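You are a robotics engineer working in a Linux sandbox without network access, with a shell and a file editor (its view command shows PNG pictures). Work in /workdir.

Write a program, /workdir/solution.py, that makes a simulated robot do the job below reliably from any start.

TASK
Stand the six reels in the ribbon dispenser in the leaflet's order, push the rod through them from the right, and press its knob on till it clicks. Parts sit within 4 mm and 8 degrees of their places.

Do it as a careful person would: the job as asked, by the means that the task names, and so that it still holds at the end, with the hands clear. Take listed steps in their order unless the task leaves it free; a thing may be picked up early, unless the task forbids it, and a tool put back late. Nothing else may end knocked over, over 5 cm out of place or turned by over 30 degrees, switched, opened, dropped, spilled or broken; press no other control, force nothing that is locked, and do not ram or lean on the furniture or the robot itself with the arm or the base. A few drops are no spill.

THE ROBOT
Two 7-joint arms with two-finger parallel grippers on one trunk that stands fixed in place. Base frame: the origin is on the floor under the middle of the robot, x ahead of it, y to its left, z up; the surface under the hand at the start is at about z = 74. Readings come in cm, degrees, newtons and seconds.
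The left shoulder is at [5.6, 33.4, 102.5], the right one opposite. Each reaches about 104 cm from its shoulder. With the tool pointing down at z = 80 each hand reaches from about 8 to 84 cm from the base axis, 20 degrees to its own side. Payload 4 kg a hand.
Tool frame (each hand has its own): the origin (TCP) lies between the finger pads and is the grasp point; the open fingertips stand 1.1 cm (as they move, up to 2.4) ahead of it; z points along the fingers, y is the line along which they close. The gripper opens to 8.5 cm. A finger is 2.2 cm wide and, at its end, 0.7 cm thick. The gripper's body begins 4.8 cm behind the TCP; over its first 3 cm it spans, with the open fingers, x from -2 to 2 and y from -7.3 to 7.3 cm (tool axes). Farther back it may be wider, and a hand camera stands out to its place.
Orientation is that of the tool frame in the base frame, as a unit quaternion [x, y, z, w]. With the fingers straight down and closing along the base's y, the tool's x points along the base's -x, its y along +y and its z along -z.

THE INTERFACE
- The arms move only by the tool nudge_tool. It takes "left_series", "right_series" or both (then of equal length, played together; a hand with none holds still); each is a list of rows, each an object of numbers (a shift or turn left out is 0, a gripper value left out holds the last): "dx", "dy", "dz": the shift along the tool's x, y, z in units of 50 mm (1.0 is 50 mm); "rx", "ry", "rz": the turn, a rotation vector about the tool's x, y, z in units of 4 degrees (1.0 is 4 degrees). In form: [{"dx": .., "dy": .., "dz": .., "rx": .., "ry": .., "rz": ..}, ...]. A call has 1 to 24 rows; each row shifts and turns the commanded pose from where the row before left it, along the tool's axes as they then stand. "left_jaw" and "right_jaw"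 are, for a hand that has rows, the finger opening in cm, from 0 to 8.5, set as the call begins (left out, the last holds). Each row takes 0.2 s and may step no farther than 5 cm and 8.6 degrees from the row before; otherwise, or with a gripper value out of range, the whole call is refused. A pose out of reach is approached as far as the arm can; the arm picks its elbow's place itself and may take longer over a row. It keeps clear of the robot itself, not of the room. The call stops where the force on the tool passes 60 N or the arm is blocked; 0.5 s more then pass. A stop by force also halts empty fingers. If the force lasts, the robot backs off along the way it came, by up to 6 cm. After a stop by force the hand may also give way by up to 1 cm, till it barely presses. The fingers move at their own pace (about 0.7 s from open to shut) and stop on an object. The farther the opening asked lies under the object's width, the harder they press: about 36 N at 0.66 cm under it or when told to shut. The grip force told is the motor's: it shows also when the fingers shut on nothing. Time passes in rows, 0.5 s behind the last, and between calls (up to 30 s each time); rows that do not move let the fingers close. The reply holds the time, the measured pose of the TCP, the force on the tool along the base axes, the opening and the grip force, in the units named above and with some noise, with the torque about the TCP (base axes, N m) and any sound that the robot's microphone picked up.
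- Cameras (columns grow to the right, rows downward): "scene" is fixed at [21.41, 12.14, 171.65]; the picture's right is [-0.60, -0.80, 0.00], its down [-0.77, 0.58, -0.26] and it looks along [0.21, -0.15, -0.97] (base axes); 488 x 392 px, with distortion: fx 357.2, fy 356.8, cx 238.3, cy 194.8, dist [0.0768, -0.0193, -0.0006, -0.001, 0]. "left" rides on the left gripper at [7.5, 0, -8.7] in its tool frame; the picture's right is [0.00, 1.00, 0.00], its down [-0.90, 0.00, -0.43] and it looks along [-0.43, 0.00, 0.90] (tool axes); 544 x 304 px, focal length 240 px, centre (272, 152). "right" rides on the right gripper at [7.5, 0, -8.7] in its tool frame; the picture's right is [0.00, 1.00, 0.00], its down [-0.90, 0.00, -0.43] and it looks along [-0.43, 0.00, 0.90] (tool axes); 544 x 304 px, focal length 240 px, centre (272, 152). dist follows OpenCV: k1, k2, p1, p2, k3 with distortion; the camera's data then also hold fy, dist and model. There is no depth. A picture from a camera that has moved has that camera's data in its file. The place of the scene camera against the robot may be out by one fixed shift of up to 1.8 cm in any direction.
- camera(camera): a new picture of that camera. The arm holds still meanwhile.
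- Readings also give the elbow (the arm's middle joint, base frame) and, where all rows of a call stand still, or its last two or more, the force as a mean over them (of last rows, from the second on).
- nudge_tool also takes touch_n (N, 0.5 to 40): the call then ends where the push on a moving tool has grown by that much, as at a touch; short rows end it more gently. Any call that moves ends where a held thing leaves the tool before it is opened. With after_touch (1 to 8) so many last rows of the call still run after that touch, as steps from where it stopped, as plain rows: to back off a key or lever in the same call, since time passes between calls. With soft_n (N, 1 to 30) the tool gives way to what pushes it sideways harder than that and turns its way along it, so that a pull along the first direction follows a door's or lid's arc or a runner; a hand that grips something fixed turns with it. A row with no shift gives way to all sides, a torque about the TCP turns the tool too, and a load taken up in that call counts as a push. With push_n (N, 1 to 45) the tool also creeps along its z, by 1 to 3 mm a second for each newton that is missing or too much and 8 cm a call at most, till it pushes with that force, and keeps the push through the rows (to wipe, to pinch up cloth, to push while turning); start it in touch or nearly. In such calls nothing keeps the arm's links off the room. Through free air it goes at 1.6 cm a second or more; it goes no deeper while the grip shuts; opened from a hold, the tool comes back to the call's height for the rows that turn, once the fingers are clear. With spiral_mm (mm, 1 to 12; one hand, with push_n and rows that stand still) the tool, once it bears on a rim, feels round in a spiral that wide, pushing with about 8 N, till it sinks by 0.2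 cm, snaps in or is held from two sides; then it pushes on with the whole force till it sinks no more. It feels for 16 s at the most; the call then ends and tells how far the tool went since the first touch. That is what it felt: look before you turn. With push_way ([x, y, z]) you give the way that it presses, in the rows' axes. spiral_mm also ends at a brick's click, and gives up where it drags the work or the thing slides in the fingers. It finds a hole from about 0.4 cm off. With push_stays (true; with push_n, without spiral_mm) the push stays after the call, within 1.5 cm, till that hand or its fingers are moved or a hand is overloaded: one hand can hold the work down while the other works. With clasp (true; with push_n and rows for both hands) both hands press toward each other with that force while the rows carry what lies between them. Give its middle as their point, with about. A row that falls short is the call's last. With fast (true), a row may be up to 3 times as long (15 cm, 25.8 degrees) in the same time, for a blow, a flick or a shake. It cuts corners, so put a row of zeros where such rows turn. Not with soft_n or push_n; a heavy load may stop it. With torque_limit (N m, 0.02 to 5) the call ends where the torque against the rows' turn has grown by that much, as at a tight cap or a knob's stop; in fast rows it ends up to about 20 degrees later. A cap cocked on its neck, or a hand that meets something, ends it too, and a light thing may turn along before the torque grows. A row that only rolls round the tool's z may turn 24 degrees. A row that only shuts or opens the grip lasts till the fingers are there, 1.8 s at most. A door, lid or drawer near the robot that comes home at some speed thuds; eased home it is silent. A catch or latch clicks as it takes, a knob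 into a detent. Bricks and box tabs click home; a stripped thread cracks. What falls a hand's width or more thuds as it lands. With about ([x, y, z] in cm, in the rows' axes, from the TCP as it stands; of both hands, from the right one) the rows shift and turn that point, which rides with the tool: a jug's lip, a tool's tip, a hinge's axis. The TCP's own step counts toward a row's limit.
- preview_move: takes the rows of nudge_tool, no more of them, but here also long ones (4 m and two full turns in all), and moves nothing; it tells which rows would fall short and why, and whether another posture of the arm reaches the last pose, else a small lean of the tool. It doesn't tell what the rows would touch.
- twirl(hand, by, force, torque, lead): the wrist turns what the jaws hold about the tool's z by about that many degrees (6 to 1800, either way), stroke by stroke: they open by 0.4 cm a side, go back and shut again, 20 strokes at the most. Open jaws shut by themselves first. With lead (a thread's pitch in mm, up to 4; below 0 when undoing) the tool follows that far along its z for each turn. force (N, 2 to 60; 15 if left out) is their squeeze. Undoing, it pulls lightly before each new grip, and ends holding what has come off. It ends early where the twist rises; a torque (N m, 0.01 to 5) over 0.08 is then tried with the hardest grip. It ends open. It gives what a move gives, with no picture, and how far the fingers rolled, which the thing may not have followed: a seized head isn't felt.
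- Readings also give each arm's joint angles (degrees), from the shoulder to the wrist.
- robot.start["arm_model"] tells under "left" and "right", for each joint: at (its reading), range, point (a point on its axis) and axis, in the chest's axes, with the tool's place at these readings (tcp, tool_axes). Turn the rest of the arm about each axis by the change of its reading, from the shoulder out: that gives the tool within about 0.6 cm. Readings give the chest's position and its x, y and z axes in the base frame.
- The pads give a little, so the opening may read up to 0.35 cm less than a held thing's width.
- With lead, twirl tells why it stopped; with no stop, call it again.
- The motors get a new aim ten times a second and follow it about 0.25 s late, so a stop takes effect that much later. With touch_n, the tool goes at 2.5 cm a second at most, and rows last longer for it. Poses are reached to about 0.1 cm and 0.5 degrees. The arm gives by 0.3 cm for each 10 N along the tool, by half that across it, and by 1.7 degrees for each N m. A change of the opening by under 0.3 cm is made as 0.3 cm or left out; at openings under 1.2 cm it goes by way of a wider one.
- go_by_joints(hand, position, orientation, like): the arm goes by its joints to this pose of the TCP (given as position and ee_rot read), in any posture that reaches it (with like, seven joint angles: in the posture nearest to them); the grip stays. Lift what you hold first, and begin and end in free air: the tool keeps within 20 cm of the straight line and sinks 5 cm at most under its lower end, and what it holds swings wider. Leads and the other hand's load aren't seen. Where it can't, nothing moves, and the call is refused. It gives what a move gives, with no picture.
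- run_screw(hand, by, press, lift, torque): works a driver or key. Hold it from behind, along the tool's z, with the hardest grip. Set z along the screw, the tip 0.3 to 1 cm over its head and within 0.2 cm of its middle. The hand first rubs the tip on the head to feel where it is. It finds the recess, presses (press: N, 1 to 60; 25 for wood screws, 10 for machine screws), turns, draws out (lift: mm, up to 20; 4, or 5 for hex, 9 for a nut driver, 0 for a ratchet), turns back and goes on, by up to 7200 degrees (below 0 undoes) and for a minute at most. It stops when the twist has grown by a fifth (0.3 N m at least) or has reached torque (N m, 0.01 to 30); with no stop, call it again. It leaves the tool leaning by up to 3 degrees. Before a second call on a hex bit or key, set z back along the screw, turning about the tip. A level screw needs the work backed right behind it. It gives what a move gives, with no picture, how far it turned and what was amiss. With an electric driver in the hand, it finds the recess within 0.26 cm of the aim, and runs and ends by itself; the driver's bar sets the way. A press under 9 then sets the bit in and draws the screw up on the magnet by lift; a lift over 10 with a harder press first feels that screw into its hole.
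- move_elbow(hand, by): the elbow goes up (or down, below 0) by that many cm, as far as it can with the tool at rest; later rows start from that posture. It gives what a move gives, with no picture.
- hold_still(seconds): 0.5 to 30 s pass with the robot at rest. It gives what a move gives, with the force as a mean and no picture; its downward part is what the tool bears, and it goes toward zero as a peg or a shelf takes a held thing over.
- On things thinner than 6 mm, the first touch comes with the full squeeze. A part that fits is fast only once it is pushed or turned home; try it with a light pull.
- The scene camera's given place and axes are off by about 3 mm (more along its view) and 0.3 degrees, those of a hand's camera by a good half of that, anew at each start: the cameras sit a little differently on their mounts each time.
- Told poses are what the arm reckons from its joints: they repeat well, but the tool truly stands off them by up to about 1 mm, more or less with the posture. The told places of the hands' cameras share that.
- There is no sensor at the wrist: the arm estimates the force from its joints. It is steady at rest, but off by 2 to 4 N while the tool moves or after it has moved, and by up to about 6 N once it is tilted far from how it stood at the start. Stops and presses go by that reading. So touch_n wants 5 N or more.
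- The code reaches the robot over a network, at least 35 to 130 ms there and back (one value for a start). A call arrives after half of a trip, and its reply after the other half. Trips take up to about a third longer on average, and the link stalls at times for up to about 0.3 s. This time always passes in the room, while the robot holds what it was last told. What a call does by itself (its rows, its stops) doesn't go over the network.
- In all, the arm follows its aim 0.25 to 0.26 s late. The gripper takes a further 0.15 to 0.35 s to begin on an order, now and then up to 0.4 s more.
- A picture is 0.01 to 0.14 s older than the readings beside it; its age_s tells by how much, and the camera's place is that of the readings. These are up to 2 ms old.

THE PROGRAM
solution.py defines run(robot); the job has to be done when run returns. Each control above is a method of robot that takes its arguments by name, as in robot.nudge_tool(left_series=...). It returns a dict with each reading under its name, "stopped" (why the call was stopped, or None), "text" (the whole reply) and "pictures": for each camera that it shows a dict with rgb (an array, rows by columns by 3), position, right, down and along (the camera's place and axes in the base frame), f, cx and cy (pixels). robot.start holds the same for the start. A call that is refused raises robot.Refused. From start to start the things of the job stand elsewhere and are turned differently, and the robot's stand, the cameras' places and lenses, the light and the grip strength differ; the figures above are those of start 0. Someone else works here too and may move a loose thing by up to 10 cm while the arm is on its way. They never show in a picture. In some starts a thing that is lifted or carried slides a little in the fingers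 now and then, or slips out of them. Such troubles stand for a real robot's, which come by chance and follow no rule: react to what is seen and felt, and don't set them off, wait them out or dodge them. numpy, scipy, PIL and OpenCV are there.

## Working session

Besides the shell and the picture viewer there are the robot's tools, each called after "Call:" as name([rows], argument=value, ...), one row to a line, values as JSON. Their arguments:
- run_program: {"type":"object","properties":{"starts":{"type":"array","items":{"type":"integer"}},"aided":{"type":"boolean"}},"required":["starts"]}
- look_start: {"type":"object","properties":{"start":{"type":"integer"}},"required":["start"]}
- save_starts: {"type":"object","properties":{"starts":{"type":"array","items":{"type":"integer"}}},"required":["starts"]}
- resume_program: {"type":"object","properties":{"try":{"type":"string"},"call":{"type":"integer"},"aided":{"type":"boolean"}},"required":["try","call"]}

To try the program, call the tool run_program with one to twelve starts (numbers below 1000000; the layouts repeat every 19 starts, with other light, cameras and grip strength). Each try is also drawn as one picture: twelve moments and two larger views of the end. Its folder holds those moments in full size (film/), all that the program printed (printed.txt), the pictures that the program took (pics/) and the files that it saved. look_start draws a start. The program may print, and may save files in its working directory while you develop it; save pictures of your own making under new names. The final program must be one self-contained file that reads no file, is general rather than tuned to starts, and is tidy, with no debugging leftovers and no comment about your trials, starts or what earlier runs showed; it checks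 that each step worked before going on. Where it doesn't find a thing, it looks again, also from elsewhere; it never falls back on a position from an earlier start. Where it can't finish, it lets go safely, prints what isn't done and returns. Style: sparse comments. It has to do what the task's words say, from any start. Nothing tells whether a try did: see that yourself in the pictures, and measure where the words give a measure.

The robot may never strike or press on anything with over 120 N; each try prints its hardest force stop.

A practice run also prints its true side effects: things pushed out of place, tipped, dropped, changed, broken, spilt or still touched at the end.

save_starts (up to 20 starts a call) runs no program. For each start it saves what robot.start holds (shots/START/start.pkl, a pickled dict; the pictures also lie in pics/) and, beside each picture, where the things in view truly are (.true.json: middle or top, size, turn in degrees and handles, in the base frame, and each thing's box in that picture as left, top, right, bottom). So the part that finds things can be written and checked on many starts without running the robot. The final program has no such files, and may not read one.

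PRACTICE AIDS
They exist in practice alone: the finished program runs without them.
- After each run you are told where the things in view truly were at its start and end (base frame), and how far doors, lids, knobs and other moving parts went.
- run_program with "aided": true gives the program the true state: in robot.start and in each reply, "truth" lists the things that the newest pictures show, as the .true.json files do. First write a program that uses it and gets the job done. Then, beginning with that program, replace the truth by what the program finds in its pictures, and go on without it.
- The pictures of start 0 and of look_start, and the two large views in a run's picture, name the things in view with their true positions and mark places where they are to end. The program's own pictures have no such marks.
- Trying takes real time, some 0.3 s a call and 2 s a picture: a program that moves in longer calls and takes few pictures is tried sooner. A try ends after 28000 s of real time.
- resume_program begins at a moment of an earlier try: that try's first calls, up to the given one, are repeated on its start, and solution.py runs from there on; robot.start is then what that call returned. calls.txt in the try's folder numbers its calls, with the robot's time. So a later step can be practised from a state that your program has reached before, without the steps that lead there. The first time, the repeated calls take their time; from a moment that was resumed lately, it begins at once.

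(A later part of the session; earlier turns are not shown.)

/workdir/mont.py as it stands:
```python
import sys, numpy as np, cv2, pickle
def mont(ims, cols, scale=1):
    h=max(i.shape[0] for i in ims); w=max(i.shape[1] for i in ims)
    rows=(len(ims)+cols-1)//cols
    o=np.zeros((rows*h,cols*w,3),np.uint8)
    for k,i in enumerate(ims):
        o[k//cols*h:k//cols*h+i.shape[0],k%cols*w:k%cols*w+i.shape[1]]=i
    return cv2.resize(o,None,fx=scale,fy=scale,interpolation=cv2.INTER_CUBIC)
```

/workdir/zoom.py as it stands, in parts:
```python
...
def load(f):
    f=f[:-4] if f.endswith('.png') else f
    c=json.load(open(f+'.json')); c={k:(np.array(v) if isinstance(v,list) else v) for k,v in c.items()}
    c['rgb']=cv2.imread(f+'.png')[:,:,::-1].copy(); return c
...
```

View /workdir/runs/042_start1014/film.png

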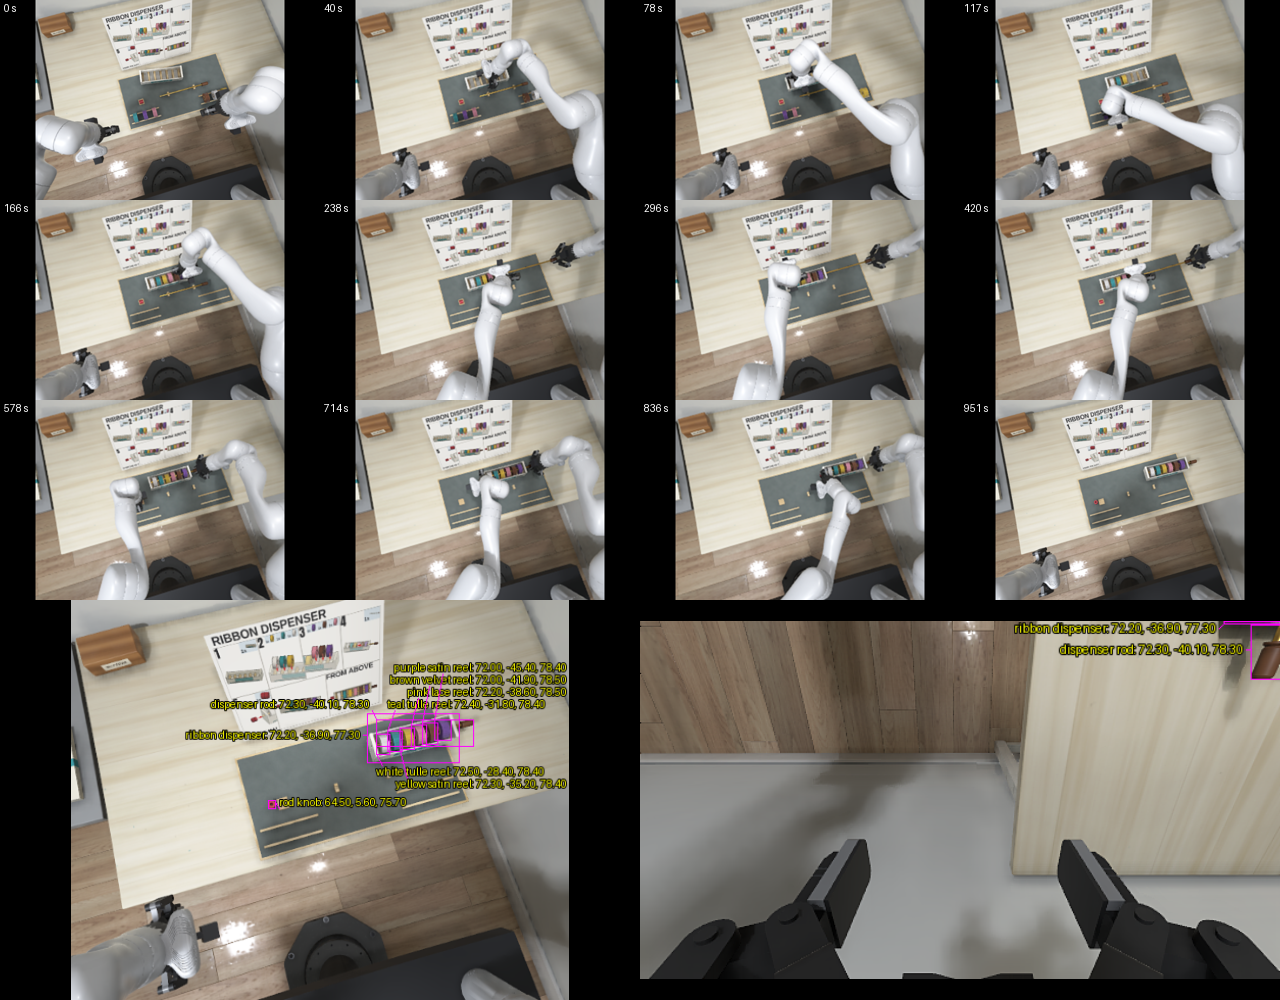

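```bash
cd /workdir && ls runs/042_start1014/pics | grep png | tr '\n' ' '; cat > t29.py <<'E'
import sys,cv2,json,numpy as np
from mont import mont
d=sys.argv[1]; ims=[]
import glob
for n in sys.argv[3:]:
    f=glob.glob(f'{d}/pics/{int(n):03d}_*.png')[0]
    im=cv2.imread(f); j=json.load(open(f[:-4]+'.json'))
    cv2.putText(im,f"{n} {np.round(j['position'],1)}",(5,15),0,0.5,(0,0,255),1); ims.append(im)
cv2.imwrite('pics/m1.png',mont(ims,int(sys.argv[2])))
E
python3 t29.py runs/042_start1014 3 294 298 302 305 307 309 312 315 317 319 323 327 336 346 357
```

```text
000_left.png 000_right.png 000_scene.png 007_right.png 009_right.png 011_right.png 014_right.png 017_right.png 029_right.png 031_right.png 037_right.png 045_right.png 047_right.png 054_right.png 061_right.png 064_right.png 070_right.png 077_right.png 080_right.png 086_right.png 093_right.png 096_right.png 102_right.png 109_right.png 111_right.png 117_right.png 124_right.png 126_right.png 130_right.png 137_left.png 143_left.png 146_left.png 152_left.png 155_left.png 166_left.png 170_left.png 184_left.png 187_left.png 191_left.png 194_left.png 197_left.png 214_left.png 218_left.png 220_left.png 222_left.png 224_left.png 230_left.png 233_left.png 246_left.png 249_left.png 262_left.png 265_left.png 268_left.png 270_left.png 272_left.png 276_left.png 280_left.png 294_left.png 298_left.png 302_left.png 305_left.png 307_left.png 309_left.png 312_left.png 315_left.png 317_left.png 319_left.png 323_left.png 327_left.png 336_left.png 346_left.png 357_left.png 368_left.png 380_left.png 391_left.png 408_left.png 410_left.png 412_left.png 414_left.png 419_left.png 422_left.png 431_left.png 442_left.png 452_left.png 462_left.png 474_left.png 486_left.png 502_left.png 504_left.png 506_left.png 508_left.png 512_left.png 515_left.png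 524_left.png 534_left.png 546_left.png 556_left.png 569_left.png 580_left.png 597_left.png 599_left.png 601_left.png 603_left.png 607_left.png 611_left.png 626_left.png 648_left.png 650_left.png 652_left.png 654_left.png 658_left.png 662_left.png 
```

View /workdir/pics/m1.png

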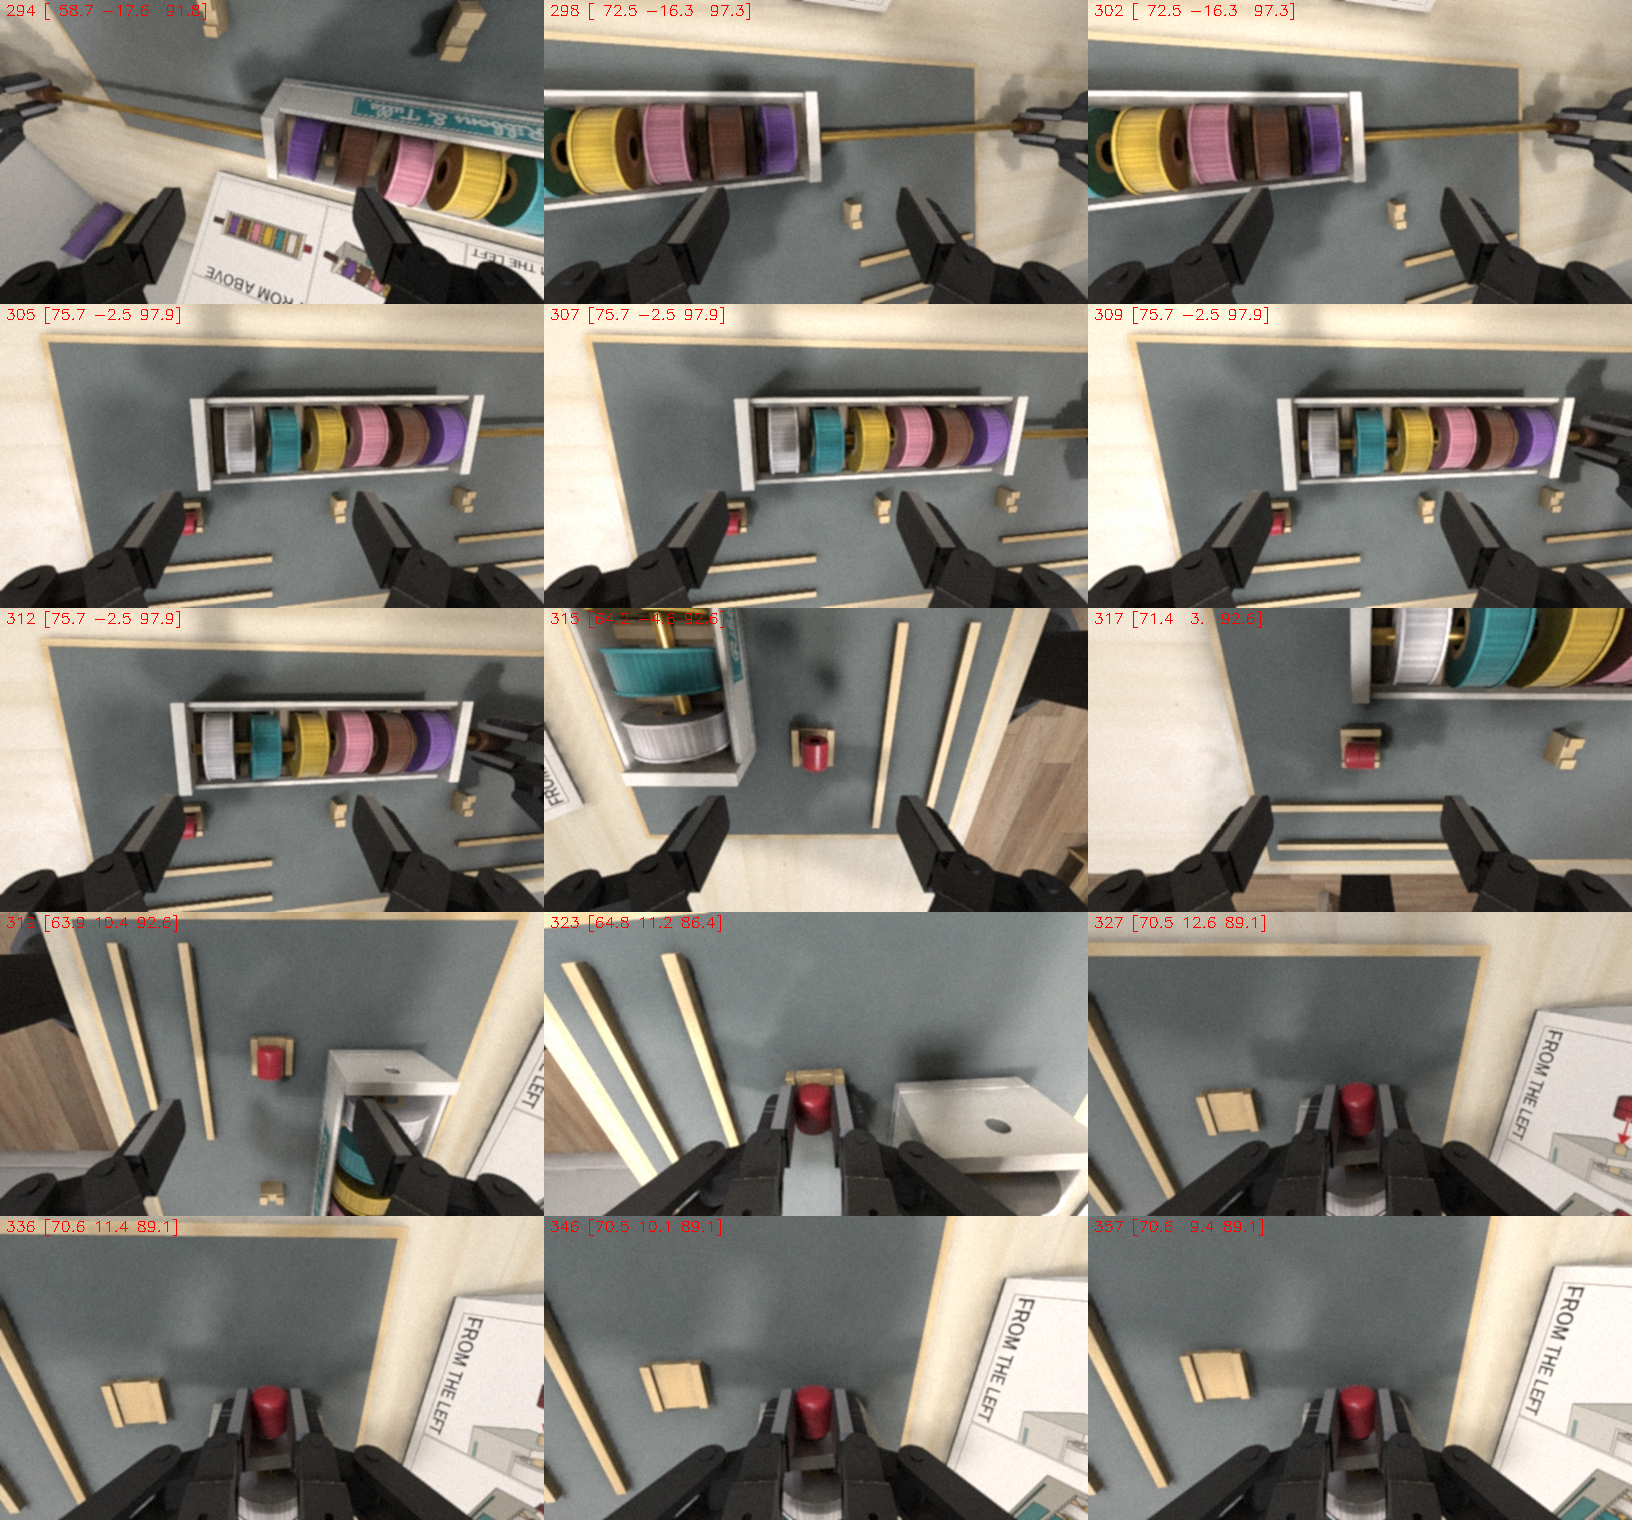

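```bash
cd /workdir && python3 t29.py runs/042_start1014 3 143 146 152 155 166 170 184 187 191 194 197 214 218 220 222 224 230 233 && cp pics/m1.png pics/m2.png && python3 t29.py runs/042_start1014 3 246 249 262 265 268 270 272 276 280 294 298 302; cat src/a_vision.py
```

```text
"""Stand six reels in a ribbon dispenser, push the rod through and press its knob on.

Lengths are in cm, angles in degrees, poses are 4 x 4 matrices. Every part has its own
y along its axis; the dispenser's y points to the left and its origin lies between its holes.
"""
import collections
import contextlib
import itertools

import cv2
import numpy as np
from scipy.optimize import linear_sum_assignment
from scipy.spatial.transform import Rotation

X, Y, Z = np.eye(3)
TABLE_Z = 74.0
BOARD_HEIGHT, BOARD_HALF = 0.6, (15.0, 30.0)
HOLE_HEIGHT, HALF_LENGTH, HALF_WIDTH, WALL = 3.9, 11.7, 3.4, 0.9
SLOT_PITCH = 3.4
REEL_RADIUS, REEL_WIDTH = 2.7, 2.0
SHAFT_RADIUS, SHAFT_LENGTH, HANDLE_RADIUS, HANDLE_LENGTH = 0.4, 24.6, 0.88, 3.4
KNOB_RADIUS, KNOB_LENGTH = 1.0, 2.2
KNOB_SEAT = SHAFT_LENGTH - HALF_LENGTH
# How far from an outline edges are sought, round by round, when a pose is known only roughly (px).
WIDE = (8, 6, 4, 3, 2, 1.5)
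REEL_TINTS = ("white", "brown", "pink", "purple", "teal", "yellow")

# Colour classes as (least hue, most hue, least saturation, most saturation) in log chroma,
# taken against the board's mat.
TINTS = {
    "teal": (150, 200, 0.22, 9), "purple": (40, 75, 0.3, 9), "pink": (2, 33, 0.24, 0.62),
    "red": (-14, 17, 0.62, 9), "brown": (-43, -14, 0.24, 0.8), "yellow": (-86, -65, 0.46, 9),
    "brass": (-84, -55, 0.3, 9),
}


def unit(v):
    return v / np.maximum(np.linalg.norm(v, axis=-1, keepdims=True), 1e-9)


def shift(x=0.0, y=0.0, z=0.0):
    pose = np.eye(4)
    pose[:3, 3] = x, y, z
    return pose


def spin(rotvec):
    pose = np.eye(4)
    pose[:3, :3] = Rotation.from_rotvec(rotvec, degrees=True).as_matrix()
    return pose


def placed(point, yaw=0.0, rise=0.0):
    return shift(*point) @ spin(Z * yaw) @ spin(X * rise)


def carry(pose, points):
    return np.asarray(points, float) @ pose[:3, :3].T + pose[:3, 3]


def inverse(pose):
    return np.linalg.inv(pose)


def origin(pose):
    return pose[:3, 3].copy()


def yaw_of(pose):
    return np.degrees(np.arctan2(-pose[0, 1], pose[1, 1]))


def rise_of(pose):
    return np.degrees(np.arcsin(np.clip(pose[2, 1], -1, 1)))


def tilt_of(pose):
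    return np.degrees(np.arccos(np.clip(pose[2, 2], -1, 1)))


def wrap(angle, middle=0.0, period=360.0):
    return (angle - middle + period / 2) % period - period / 2 + middle


def rotvec_of(pose):
    return Rotation.from_matrix(pose[:3, :3]).as_rotvec(degrees=True)


def ramp(value, width):
    return np.clip(value / width + 0.5, 0, 1)


class Box:
    def __init__(self, low, high):
        self.low, self.high = np.minimum(low, high), np.maximum(low, high)
        self.corners = np.array(list(itertools.product(*zip(self.low, self.high))))

    def blocks(self, points, eye):
        way = eye - points + 1e-9
        a, b = (self.low + 0.03 - points) / way, (self.high - 0.03 - points) / way
        return np.minimum(a, b).max(1).clip(0) < np.maximum(a, b).min(1).clip(None, 1)


class Lines:
    """Straight edges. With a tint they bound a patch of that colour around `centre`."""

    def __init__(self, segments, spacing, tint=None, centre=(0, 0, 0)):
        self.tint, self.centre = tint, np.array(centre, float)
        points, tangents = [], []
        for a, b in np.array(segments, float):
            count = max(2, round(np.linalg.norm(b - a) / spacing))
            points.append(a + np.outer((np.arange(count) + 0.5) / count, b - a))
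            tangents.append(np.tile(unit(b - a), (count, 1)))
        self.points, self.tangents = np.vstack(points), np.vstack(tangents)

    def outline(self, eye):
        return self.points, self.tangents


class Cylinder:
    """`hollow` is how far its mantle lies below its rims."""

    def __init__(self, radius, start, end, tint=None, bevel=0.05, rims=(0, 1), hollow=0.0, spacing=0.3):
        self.radius, self.ends, self.tint = radius, (start, end), tint
        self.bevel, self.rims, self.hollow = bevel, rims, hollow
        self.centre = Y * (start + end) / 2
        angles = np.linspace(0, 2 * np.pi, int(16 + 5 * radius / spacing), endpoint=False)
        self.ring = np.stack([np.cos(angles), 0 * angles, np.sin(angles)], 1)
        self.corners = np.vstack([self.ring * radius + Y * y for y in self.ends])

    def outline(self, eye):
        """The silhouette as seen from `eye`."""
        radius, ends = self.radius - self.bevel, (self.ends[0] + self.bevel, self.ends[1] - self.bevel)
        points, tangents = [], []
        for k in self.rims:
            cap_seen = (eye[1] - ends[k]) * (2 * k - 1) > 0
            ring = self.ring[(self.ring @ eye > radius) != cap_seen]
            points.append(ring * radius + Y * ends[k])
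            tangents.append(np.cross(ring, Y))
        distance, radius = np.hypot(eye[0], eye[2]), radius - self.hollow
        if distance > radius:
            along = np.linspace(ends[0] + 0.25, ends[1] - 0.25, int(5 + 2.5 * (ends[1] - ends[0])))
            for side in (1, -1):
                angle = np.arctan2(eye[2], eye[0]) + side * np.arccos(radius / distance)
                points.append(np.outer(along, Y) + radius * np.array([np.cos(angle), 0, np.sin(angle)]))
                tangents.append(np.tile(Y, (len(along), 1)))
        points, tangents = np.vstack(points), np.vstack(tangents)
        outward = unit(np.cross(tangents, eye - points))
        outward *= np.sign((outward * (points - self.centre)).sum(1, keepdims=True))
        return points + self.bevel * outward, tangents

    def blocks(self, points, eye):
        way = eye - points + 1e-9
        a, b = ((y - points[:, 1]) / way[:, 1] for y in (self.ends[0] + self.bevel, self.ends[1] - self.bevel))
        first, last = np.minimum(a, b).clip(0), np.maximum(a, b).clip(None, 1)
        flat, flat_way = points[:, ::2], way[:, ::2]
        nearest = np.clip(-(flat * flat_way).sum(1) / (flat_way ** 2).sum(1), first, last)
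        distance = np.linalg.norm(flat + flat_way * nearest[:, None], axis=1)
        return (first < last) & (distance < self.radius - self.hollow - self.bevel)


class Shape:
    """`rate` makes one figure of how much of each part's outline is found."""

    def __init__(self, parts, solids=None, rate=min):
        self.parts, self.solids, self.rate = parts, parts if solids is None else solids, rate


def dispenser_shape():
    """The labelled side, which is the lower one, lies toward -x."""
    w, outer, inner, foot, top = HALF_WIDTH, HALF_LENGTH, HALF_LENGTH - WALL, -HOLE_HEIGHT, 1.6
    ends, solids = [], [Box((-w, -outer, foot), (w, outer, -REEL_RADIUS))]
    for s in (1, -1):
        ends += [[(-w, s * y, z), (w, s * y, z)] for y, z in ((outer, top), (inner, top), (outer, foot))]
        for x in (w, -w):
            ends += [[(x, s * inner, top), (x, s * outer, top)], [(x, s * outer, foot), (x, s * outer, top)]]
        solids += [Box((-w, s * inner, foot), (w, s * outer, top))]
    solids += [Box((x, -outer, foot), (np.sign(x) * w, outer, z)) for x, z in ((-3.1, 0.3), (-2.78, -0.08), (3.1, 1.1))]
    rims = (-w, 0.3), (-3.1, 0.3), (-2.78, -0.08), (w, 1.1), (3.1, 1.1), (-w, foot), (w, foot)
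    sides = [[(x, -inner, z), (x, inner, z)] for x, z in rims]
    ring = Cylinder(0.5, 0, 0).ring[::2] * 0.5
    holes = [[a + Y * y, b + Y * y] for y in (outer, -outer) for a, b in zip(ring, np.roll(ring, 1, 0))]
    parts = [Lines(ends + holes, 0.3), Lines(sides, 0.9)]
    return Shape(parts, solids, rate=lambda shares: np.cbrt(shares[0] ** 2 * shares[1]))


def board_shape():
    corners = [(14.4 * x, 29.4 * y, 0) for x, y in ((1, 1), (1, -1), (-1, -1), (-1, 1), (1, 1))]
    return Shape([Lines(list(zip(corners, corners[1:])), 0.8, "dark")], [])


def pads_shape():
    """The outline of the fully open finger pads, in the tool frame."""
    inner, half, tip, corner, outer, root = 4.258, 1.066, 1.111, 0.934, 4.93, -2.608
    edges = np.array([
        [(-half, inner, -2.4), (-half, inner, 0.5)], [(-0.6, inner, tip), (0.6, inner, tip)],
        [(1.0, inner + 0.1, corner), (1.0, inner + 0.6, corner)], [(half, outer, 0.25), (half, outer, 0.7)],
        [(-half, inner + 0.1, root), (-half, inner + 0.4, root)]])
    return Shape([Lines(edges * (1, s, 1), 0.12, "dark", (0, s * 4.6, -0.8)) for s in (1, -1)], [])


def reel_shape(tint):
    return Shape([Cylinder(REEL_RADIUS, -REEL_WIDTH / 2, REEL_WIDTH / 2, tint, hollow=0.27)])


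def knob_shape(tint):
    """Its bore opens toward -y."""
    return Shape([Cylinder(KNOB_RADIUS, -KNOB_LENGTH / 2, KNOB_LENGTH / 2, tint, bevel=0.25, spacing=0.1)])


DISPENSER, BOARD, PADS = dispenser_shape(), board_shape(), pads_shape()
SHAPES = {tint: reel_shape(tint) for tint in REEL_TINTS}
SHAPES["knob"], BARE_KNOB = knob_shape("red"), knob_shape(None)
# The rod's origin is its tip.
SHAFT = Shape([Cylinder(SHAFT_RADIUS, -SHAFT_LENGTH, 0, "brass", bevel=0.15, rims=(1,))])
TIP = Shape([Cylinder(SHAFT_RADIUS, -1.0, 0, "brass", bevel=0.15, rims=(1,), spacing=0.1)])
HANDLE = Shape([Cylinder(HANDLE_RADIUS, -SHAFT_LENGTH - HANDLE_LENGTH, -SHAFT_LENGTH, "brown", bevel=0.2)])
SHAPES["rod"] = Shape(SHAFT.parts + HANDLE.parts)
MOUNT = shift(7.51, 0, -8.68) @ spin(Y * -25.5) @ spin(Z * 90)


def fingertip(opening):
    """How far the fingertips stand ahead of the TCP."""
    return np.sqrt(5.7 ** 2 - (opening / 2 - 0.62) ** 2) - 3.3


class View:
    """A hand camera's picture, with the camera's pose."""

    def __init__(self, picture, tool, mount, opening):
        self.eye = tool @ mount
        self.focal, self.middle = picture["f"], np.array([picture["cx"], picture["cy"]]) - 0.5
        raw = np.asarray(picture["rgb"], np.float32)
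        self.rgb = cv2.GaussianBlur(raw, (0, 0), 0.6)
        self.log = np.log(cv2.GaussianBlur(raw, (0, 0), 0.8) + 4)
        self.chroma = self.log[..., ::2] - self.log[..., 1:2]
        self.maps = {}
        self.free = np.ones(raw.shape[:2], np.uint8)
        half, tip = opening / 2, fingertip(opening)
        for s in (1, -1):
            finger = Box((-1.1, s * half, tip - 3.8), (1.1, s * (half + 1.4), tip))
            knuckle = Box((-1.5, s * (half + 0.4), tip - 5.0), (1.7, s * (half + 2.9), tip - 3.0))
            link = Box((-1.5, s * 1.5, -7.0), (2.0, s * 6.8, -6.0))
            self.hide(carry(tool, finger.corners))
            self.hide(carry(tool, np.vstack([knuckle.corners, link.corners])))

    def balance(self, board, fallback):
        """Take colours against the board's mat; returns the mat's own, or `fallback` if little of it shows."""
        inner = self.cover(carry(board, np.array([(1, 1, 0), (1, -1, 0), (-1, -1, 0), (-1, 1, 0)]) * (13, 28, 0)))
        chroma = self.chroma[(inner & self.free > 0) & (np.linalg.norm(self.chroma - fallback, axis=2) < 0.2)]
        mat = np.median(chroma, axis=0) if len(chroma) > 25000 else fallback
        self.chroma -= np.float32(mat)
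        return mat

    def project(self, points):
        local = carry(inverse(self.eye), points)
        return local[..., :2] / np.maximum(local[..., 2:], 0.5) * self.focal + self.middle

    def on_level(self, pixel, z):
        ray = self.eye[:3, :3] @ np.append((np.array(pixel) - self.middle) / self.focal, 1)
        return origin(self.eye) + ray * (z - self.eye[2, 3]) / min(ray[2], -0.05)

    def cover(self, points):
        mask = np.zeros_like(self.free)
        hull = cv2.convexHull(np.round(self.project(points).clip(-4000, 4000) * 8).astype(np.int32))
        return cv2.fillConvexPoly(mask, hull, 1, shift=3)

    def hide(self, points):
        self.free[cv2.dilate(self.cover(points), np.ones((3, 3))) > 0] = 0

    def sample(self, image, pixels, border=cv2.BORDER_REPLICATE):
        pixels = np.float32(pixels if pixels.ndim == 3 else pixels[:, None])
        return cv2.remap(image, pixels, None, cv2.INTER_LINEAR, borderMode=border)

    def shows(self, pixels):
        inside = ((pixels > 2) & (pixels < np.array(self.free.shape[::-1]) - 3)).all(1)
        return inside & (self.sample(self.free, pixels)[:, 0] > 0)

    def map(self, tint):
        """How much each pixel belongs to a colour class, from 0 to 1."""
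        if tint not in self.maps:
            if tint == "dark":
                found = 1 - self.rgb.mean(2) / np.percentile(self.rgb, 90)
            elif tint == "white":
                # White is a little more magenta than the mat and bluer than wood, in warm or cool light.
                red, blue = cv2.split(cv2.GaussianBlur(self.chroma, (0, 0), 0.8))
                light = self.log.mean(2)
                found = (ramp(0.038 - abs(0.82 * red + 0.57 * blue - 0.072), 0.025)
                         * ramp(0.07 - abs(blue - 0.05), 0.03) * ramp(light - np.median(light) + 1.0, 0.3))
            else:
                low, high, least, most = TINTS[tint]
                saturation = np.linalg.norm(self.chroma, axis=2)
                hue = wrap(np.degrees(np.arctan2(self.chroma[..., 1], self.chroma[..., 0])), (low + high) / 2)
                found = (ramp(np.minimum(hue - low, high - hue), 8)
                         * ramp(saturation - least, 0.6 * least) * ramp(most - saturation, 0.1))
            self.maps[tint] = np.float32(found)
        return self.maps[tint]

    def edges(self, tint, pixels, normals, reach):
        """The offset to the best edge along each normal, and whether there is one."""
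        steps = np.arange(-reach - 0.75, reach + 0.76, 0.25)
        line = pixels[:, None] + normals[:, None] * steps[:, None]
        aside = (normals[:, ::-1] * (1, -1))[:, None]
        image = self.map(tint) if tint else self.rgb
        profile = sum(self.sample(image, line + k * aside) for k in (-1, 0, 1)) / 3
        drop = profile[:, :-6] - profile[:, 6:]
        if not tint:
            drop = 2.5 * np.linalg.norm(drop, axis=2) / (profile.mean((1, 2))[:, None] + 30)
        steps = steps[3:-3]
        inner = drop[:, 1:-1]
        peaks = (inner >= drop[:, :-2]) & (inner > drop[:, 2:])
        merit = peaks * inner * (1 - 0.5 * (steps[1:-1] / reach) ** 2)
        rows, best = np.arange(len(drop)), merit.argmax(1) + 1
        a, b, c = (drop[rows, best + k] for k in (-1, 0, 1))
        offset = steps[best] + 0.125 * (a - c) / np.minimum(a - 2 * b + c, -1e-6)
        return offset, merit.max(1) > 0.1


def seen_outline(view, shape, part, pose, blockers=()):
    """Visible outline points of a part: world points, pixels and outward pixel normals."""
    points, tangents = part.outline(carry(inverse(pose), origin(view.eye)))
    ahead, points = carry(pose, points + 0.01 * tangents), carry(pose, points)
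    pixels = view.project(points)
    normals = unit(view.project(ahead) - pixels)[:, ::-1] * (1, -1)
    normals[((pixels - view.project(carry(pose, part.centre))) * normals).sum(1) < 0] *= -1
    seen = view.shows(pixels)
    for other, other_pose in [(shape, pose), *blockers]:
        back = inverse(other_pose)
        for solid in other.solids:
            seen &= ~solid.blocks(carry(back, points), carry(back, origin(view.eye)))
    return points[seen], pixels[seen], normals[seen]


def fit(views, shape, pose, freedom, reaches=(4, 3, 2, 1.5), about=None, blockers=()):
    """Fit a shape's outline to the pictures' edges.

    `freedom` tells how far it may be expected to shift along and turn round the axes of the frame
    `about`. Returns the pose and the share of the outline that lies on an edge.
    """
    about = pose if about is None else about
    # The seventh unknown is how much colour patches are swollen by blur.
    stiffness = np.diag(1 / np.maximum([*freedom, 1.0], 1e-4) ** 2)
    moved = np.zeros(7)
    for reach in reaches:
        rows = []
        for view, (index, part) in itertools.product(views, enumerate(shape.parts)):
            points, pixels, normals = seen_outline(view, shape, part, pose, blockers)
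            if len(points):
                pull = np.stack([((view.project(points + 0.01 * axis) - pixels) * normals).sum(1) * 100
                                 for axis in about[:3, :3].T], 1)
                twist = np.radians(np.cross(carry(inverse(about), points), pull))
                constants = np.tile((part.tint in (*TINTS, "white"), index), (len(points), 1))
                rows.append(np.column_stack([pull, twist, constants, *view.edges(part.tint, pixels, normals, reach)]))
        if sum(map(len, rows)) < 12:
            return pose, 0.0
        rows, step = np.vstack(rows), np.zeros(7)
        slopes, (indices, offsets, found) = rows[:, :7], rows[:, 7:].T
        for scale in np.array([1, 0.6, 0.35, 0.25]) * reach:
            weighted = slopes.T * found / (1 + ((offsets - slopes @ step) / scale) ** 2)
            step = np.linalg.solve(weighted @ slopes + stiffness, weighted @ offsets - stiffness @ moved)
        moved[:6] += step[:6]
        pose = about @ shift(*step[:3]) @ spin(step[3:6]) @ inverse(about) @ pose
    hits = found * (abs(offsets - slopes @ step) < 0.5 * reach)
    return pose, shape.rate([hits[indices == k].sum() / ((indices == k).sum() + 3) for k in range(len(shape.parts))])


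def best_fit(views, shape, starts, freedom, *more, **options):
    return max((fit(views, shape, start, freedom, *more, **options) for start in starts), key=lambda found: found[1])


def scan(views, shape, centre, reach, yaws, cell=0.25, keep=4):
    """Search a level area for a shape's top outline; returns the likeliest poses, best first."""
    groups = {}
    for part in shape.parts:
        points, tangents = part.outline(Z * 1e4)
        for point, tangent in zip(points, tangents):
            across = int(abs(tangent[0]) > 0.7)
            if point[2] > -1 and abs(tangent[2]) < 0.7:
                sign = np.sign((point - part.centre)[across])
                groups.setdefault((part.tint, round(point[2] * 2) / 2, across), []).append((*point[:2], sign))
    size = np.ceil(abs(np.vstack(list(groups.values()))[:, :2]).max(0) / cell).astype(int) + 1
    span = round(reach / cell)
    grid = np.dstack(np.meshgrid(*(np.arange(-n, n + 1) * cell for n in size + span), indexing="ij"))
    found = []
    for yaw in yaws:
        frame, total = placed(centre, yaw), 0
        for view, ((tint, z, across), members) in itertools.product(views, groups.items()):
            pixels = view.project(carry(frame, np.dstack([grid, np.full(grid.shape[:2], z)])))
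            plan = cv2.GaussianBlur(view.sample(view.map(tint) if tint else view.rgb, pixels), (0, 0), 0.8)
            slope = [cv2.Sobel(plan, -1, k, 1 - k, ksize=1) for k in (across, 1 - across)]
            if tint:
                edge = -np.clip(slope[0] * 5, -1, 1)
            else:
                own, other = (np.linalg.norm(s, axis=2) / (plan.mean(2) + 30) for s in slope)
                edge = (own - other) / (own + other + 0.25)
            edge *= view.sample(view.free, pixels, cv2.BORDER_CONSTANT)
            kernel = np.zeros(2 * size + 1, np.float32)
            for x, y, sign in members:
                kernel[round(x / cell) + size[0], round(y / cell) + size[1]] += sign if tint else 1
            total = total + cv2.filter2D(edge, -1, kernel)[size[0]:-size[0], size[1]:-size[1]]
        best = np.array(np.unravel_index(total.argmax(), total.shape))
        found.append((total.max(), frame @ shift(*(best - span) * cell)))
    return [pose for _, pose in sorted(found, key=lambda item: -item[0])[:keep]]


def patches(view, tint, least_area, most=5, thinnest=2):
    """The largest patches of a colour, as (convex mask, centre pixel)."""
    mask = cv2.morphologyEx(np.uint8(view.map(tint) > 0.5) & view.free, cv2.MORPH_OPEN, np.ones((thinnest, thinnest)))
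    outlines = cv2.findContours(mask, cv2.RETR_EXTERNAL, cv2.CHAIN_APPROX_SIMPLE)[0]
    found = []
    for outline in sorted(outlines, key=cv2.contourArea, reverse=True)[:most]:
        if cv2.contourArea(outline) >= least_area:
            patch = cv2.fillConvexPoly(np.zeros_like(mask), cv2.convexHull(outline), 1)
            found.append((patch, np.argwhere(patch).mean(0)[::-1]))
    return found


def overlap(view, body, pose, patch):
    cover = view.cover(carry(pose, body.corners))
    return np.count_nonzero(cover & patch) / max(1, np.count_nonzero(cover & view.free | patch))


def filled(view, tint, pose, radius=2.5):
    """How much of the top of a round part at `pose` shows that colour."""
    eye = carry(inverse(pose), origin(view.eye))
    angles = np.arctan2(eye[0], eye[2]) + np.linspace(-0.6, 0.6, 9)
    points = radius * np.array([(np.sin(angle), y, np.cos(angle)) for angle in angles for y in (-0.24, 0, 0.24)])
    return view.sample(view.map(tint), view.project(carry(pose, points)), cv2.BORDER_CONSTANT).mean()


def ground(board, point):
    """The height of the board or the table under a point."""
    return board[2, 3] - BOARD_HEIGHT * np.any(abs(carry(inverse(board), point)[:2]) > BOARD_HALF)


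def near_board(board, point):
    x, y, _ = carry(inverse(board), point)
    return -BOARD_HALF[0] - 13 < x < BOARD_HALF[0] + 2 and abs(y) < BOARD_HALF[1] + 13


def find_board(views, centre):
    poses = scan(views, BOARD, centre, 30, np.arange(-20, 21, 2), cell=0.4, keep=3)
    return best_fit(views, BOARD, poses, [1, 1, 0.5, 0, 0, 2])


def best_dispenser(views, starts, contents, held=()):
    """`contents` are the shapes that stand in it, with their poses in its frame."""
    fits = (fit(views, DISPENSER, start, [0.3, 0.3, 0.1, 0, 0, 1.5], (3, 2, 1.5, 1.5),
                blockers=[*held, *((shape, start @ pose) for shape, pose in contents)]) for start in starts)
    pose, support = max(fits, key=lambda found: found[1])
    pose[2, 3] = starts[0][2, 3]
    return pose, support


def follow_dispenser(views, pose, contents, held):
    """The dispenser's pose, given that it is still within a centimetre of `pose`."""
    starts = [pose @ shift(x, y) for x in (0, -0.4, 0.4) for y in np.linspace(-1, 1, 7)]
    return best_dispenser(views, starts, contents, held)


def find_dispenser(views, centre, reach, yaws, contents, flips=(0,)):
    starts = [pose @ shift(x) @ spin(Z * flip) for pose in scan(views, DISPENSER, centre, reach, yaws, keep=3)
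              for x in (-0.8, -0.4, 0, 0.4, 0.8) for flip in flips]
    return best_dispenser(views, starts, contents)


def tilted_dispenser(view, level):
    """The dispenser with one side on something, from the level pose that looks most like it."""
    sight = origin(view.eye) - origin(level)
    choices = itertools.product((0.5, 1.8), (-0.8, 0, 0.8), (-6, 0, 6), range(-20, 21, 10), (0, 180))
    starts = [shift(*sight / sight[2] * lift) @ level @ shift(x) @ spin((pitch, roll, 0)) @ spin(Z * flip)
              for lift, x, pitch, roll, flip in choices]
    return best_fit([view], DISPENSER, starts, [0.4, 0.4, 0.5, 2, 4, 1.5], (4, 3, 2, 1.5, 1.5))


def labelled(view, pose):
    """Whether the dispenser's wall toward -x bears the label, which is less red than the wall beside it."""
    def redness(span):
        points = [(-HALF_WIDTH, s * y, z) for y in np.linspace(*span, 12) for s in (1, -1) for z in (-1, -1.4, -1.8)]
        return view.sample(view.chroma, view.project(carry(pose, points)))[..., 0].mean()

    return redness((7, 10)) - redness((0, 5.5)) > 0.12


def find_round(view, shape, board, raised=0.0):
    """A reel or the knob: on its rim, on a face or leaning; `raised` is how high its holder may keep it."""
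    body = shape.parts[0]
    rests = [(body.radius + lift, yaw, 0) for lift in {0, raised} for yaw in range(-90, 90, 15)]
    rests += [(body.ends[1], 0, 90)] + [(0.7 * (body.radius + body.ends[1]), yaw, 45) for yaw in range(0, 360, 30)]
    guesses = []
    for patch, centre in patches(view, body.tint, 30):
        point = view.on_level(centre, board[2, 3] + body.radius)
        if near_board(board, point):
            for height, yaw, rise in rests:
                pose = placed(view.on_level(centre, ground(board, point) + height), yaw_of(board) + yaw, rise)
                guesses.append((overlap(view, body, pose, patch) - 0.1 * (rise == 45), rise, pose, patch))
    best = None, 0.0
    for _, rise, pose, patch in sorted(guesses, key=lambda guess: -guess[0])[:5]:
        freedom = [0.6, 0.6, 0.01, 8 * (rise == 45), 0, 8 * (rise < 90)]
        pose, support = fit([view], shape, pose, freedom, (6, 4, 3, 2), placed(origin(pose), yaw_of(pose)))
        score = overlap(view, body, pose, patch) - 0.1 * (rise == 45)
        if support > 0.4 and score > max(0.6, best[1]):
            best = pose, score
    return best[0]


def find_fallen(views, shape, point):
    """A reel that lies anyhow near a point, from pictures taken from several sides."""
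    body, found = shape.parts[0], []
    for view in views:
        found += [(view, patch, centre) for patch, centre in patches(view, body.tint, 200, thinnest=7)
                  if np.linalg.norm(view.on_level(centre, point[2]) - point) < 4][:1]
    if len(found) < 2:
        return None
    sights = [unit(view.on_level(centre, 0) - origin(view.eye)) for view, _, centre in found]
    across = [np.eye(3) - np.outer(sight, sight) for sight in sights]
    point = np.linalg.solve(sum(across), sum(a @ origin(view.eye) for a, (view, *_) in zip(across, found)))

    def score(pose):
        return np.mean([overlap(view, body, pose, patch) for view, patch, _ in found])

    starts = [placed(point, yaw, rise) for yaw in range(0, 360, 20) for rise in (5, 25, 45, 65, 82)]
    starts = sorted(starts, key=score)[-6:]
    pose = max((fit(views, shape, start, [0.6, 0.6, 0.6, 8, 0, 8], (10, *WIDE))[0] for start in starts), key=score)
    return pose if score(pose) > 0.65 else None


def bore_shade(views, knob):
    """How much darker than its ring the middle of the knob's -y face is."""
    view = max(views, key=lambda view: -unit(carry(inverse(knob), origin(view.eye)))[1])

    def redness(xs):
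        return view.sample(view.log, view.project(carry(knob, [(x, -KNOB_LENGTH / 2, 0) for x in xs])))[..., 0].mean()

    return redness((-0.65, -0.55, 0.55, 0.65)) - redness((-0.12, 0, 0.12))


def find_rod(view, board):
    best = None, 0.3
    yaws, along = np.radians(np.arange(360)), np.arange(3, SHAFT_LENGTH, 0.3)
    for (patch, centre), height in itertools.product(patches(view, "brown", 30), (1.0, 2.0)):
        point = view.on_level(centre, board[2, 3] + height)
        if not near_board(board, point):
            continue
        rays = point + np.stack([-np.sin(yaws), np.cos(yaws), 0 * yaws], 1)[:, None] * along[:, None]
        yaw = view.sample(view.map("brass"), view.project(rays), cv2.BORDER_CONSTANT).sum(1).argmax()
        pose = placed(point, yaw) @ shift(0, SHAFT_LENGTH + HANDLE_LENGTH / 2)
        pose, support = fit([view], SHAPES["rod"], pose, [0.5, 0.5, 0.2, 0.5, 0, 2], about=placed(point, yaw))
        if support > best[1] and overlap(view, HANDLE.parts[0], pose, patch) > 0.5:
            best = pose, support
    return best[0]


def read_order(view, level):
    """The reels' colours, from the knob's end on, in the leaflet's picture of the finished dispenser."""
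    maps = np.dstack([view.map(tint) for tint in REEL_TINTS[1:]])
    maps = np.dstack([(1 - maps.max(2)) * (view.log.mean(2) > np.median(view.log) - 0.5), maps])
    places = (2.5 - np.arange(6)) * SLOT_PITCH
    best = None, 0.5
    for (_, knob), (_, handle) in itertools.product(patches(view, "red", 4, 10), patches(view, "brown", 4, 20)):
        knob, handle = view.on_level(knob, level), view.on_level(handle, level)
        if not 8 < np.linalg.norm(knob - handle) < 20:
            continue
        line = knob + np.outer((KNOB_SEAT - places) / (KNOB_SEAT + HALF_LENGTH + HANDLE_LENGTH / 2), handle - knob)
        across = np.cross(handle - knob, Z) * 0.04
        pixels = view.project(line[:, None] + np.outer((-1, 0, 1), across))
        shares = np.column_stack([view.sample(np.float32(tint), pixels).mean(1) for tint in maps.transpose(2, 0, 1)])
        slots, tints = linear_sum_assignment(shares, maximize=True)
        if shares[slots, tints].min() > best[1] and view.shows(pixels[:, 1]).all():
            best = [REEL_TINTS[k] for k in tints], shares[slots, tints].min()
    return best[0]
```

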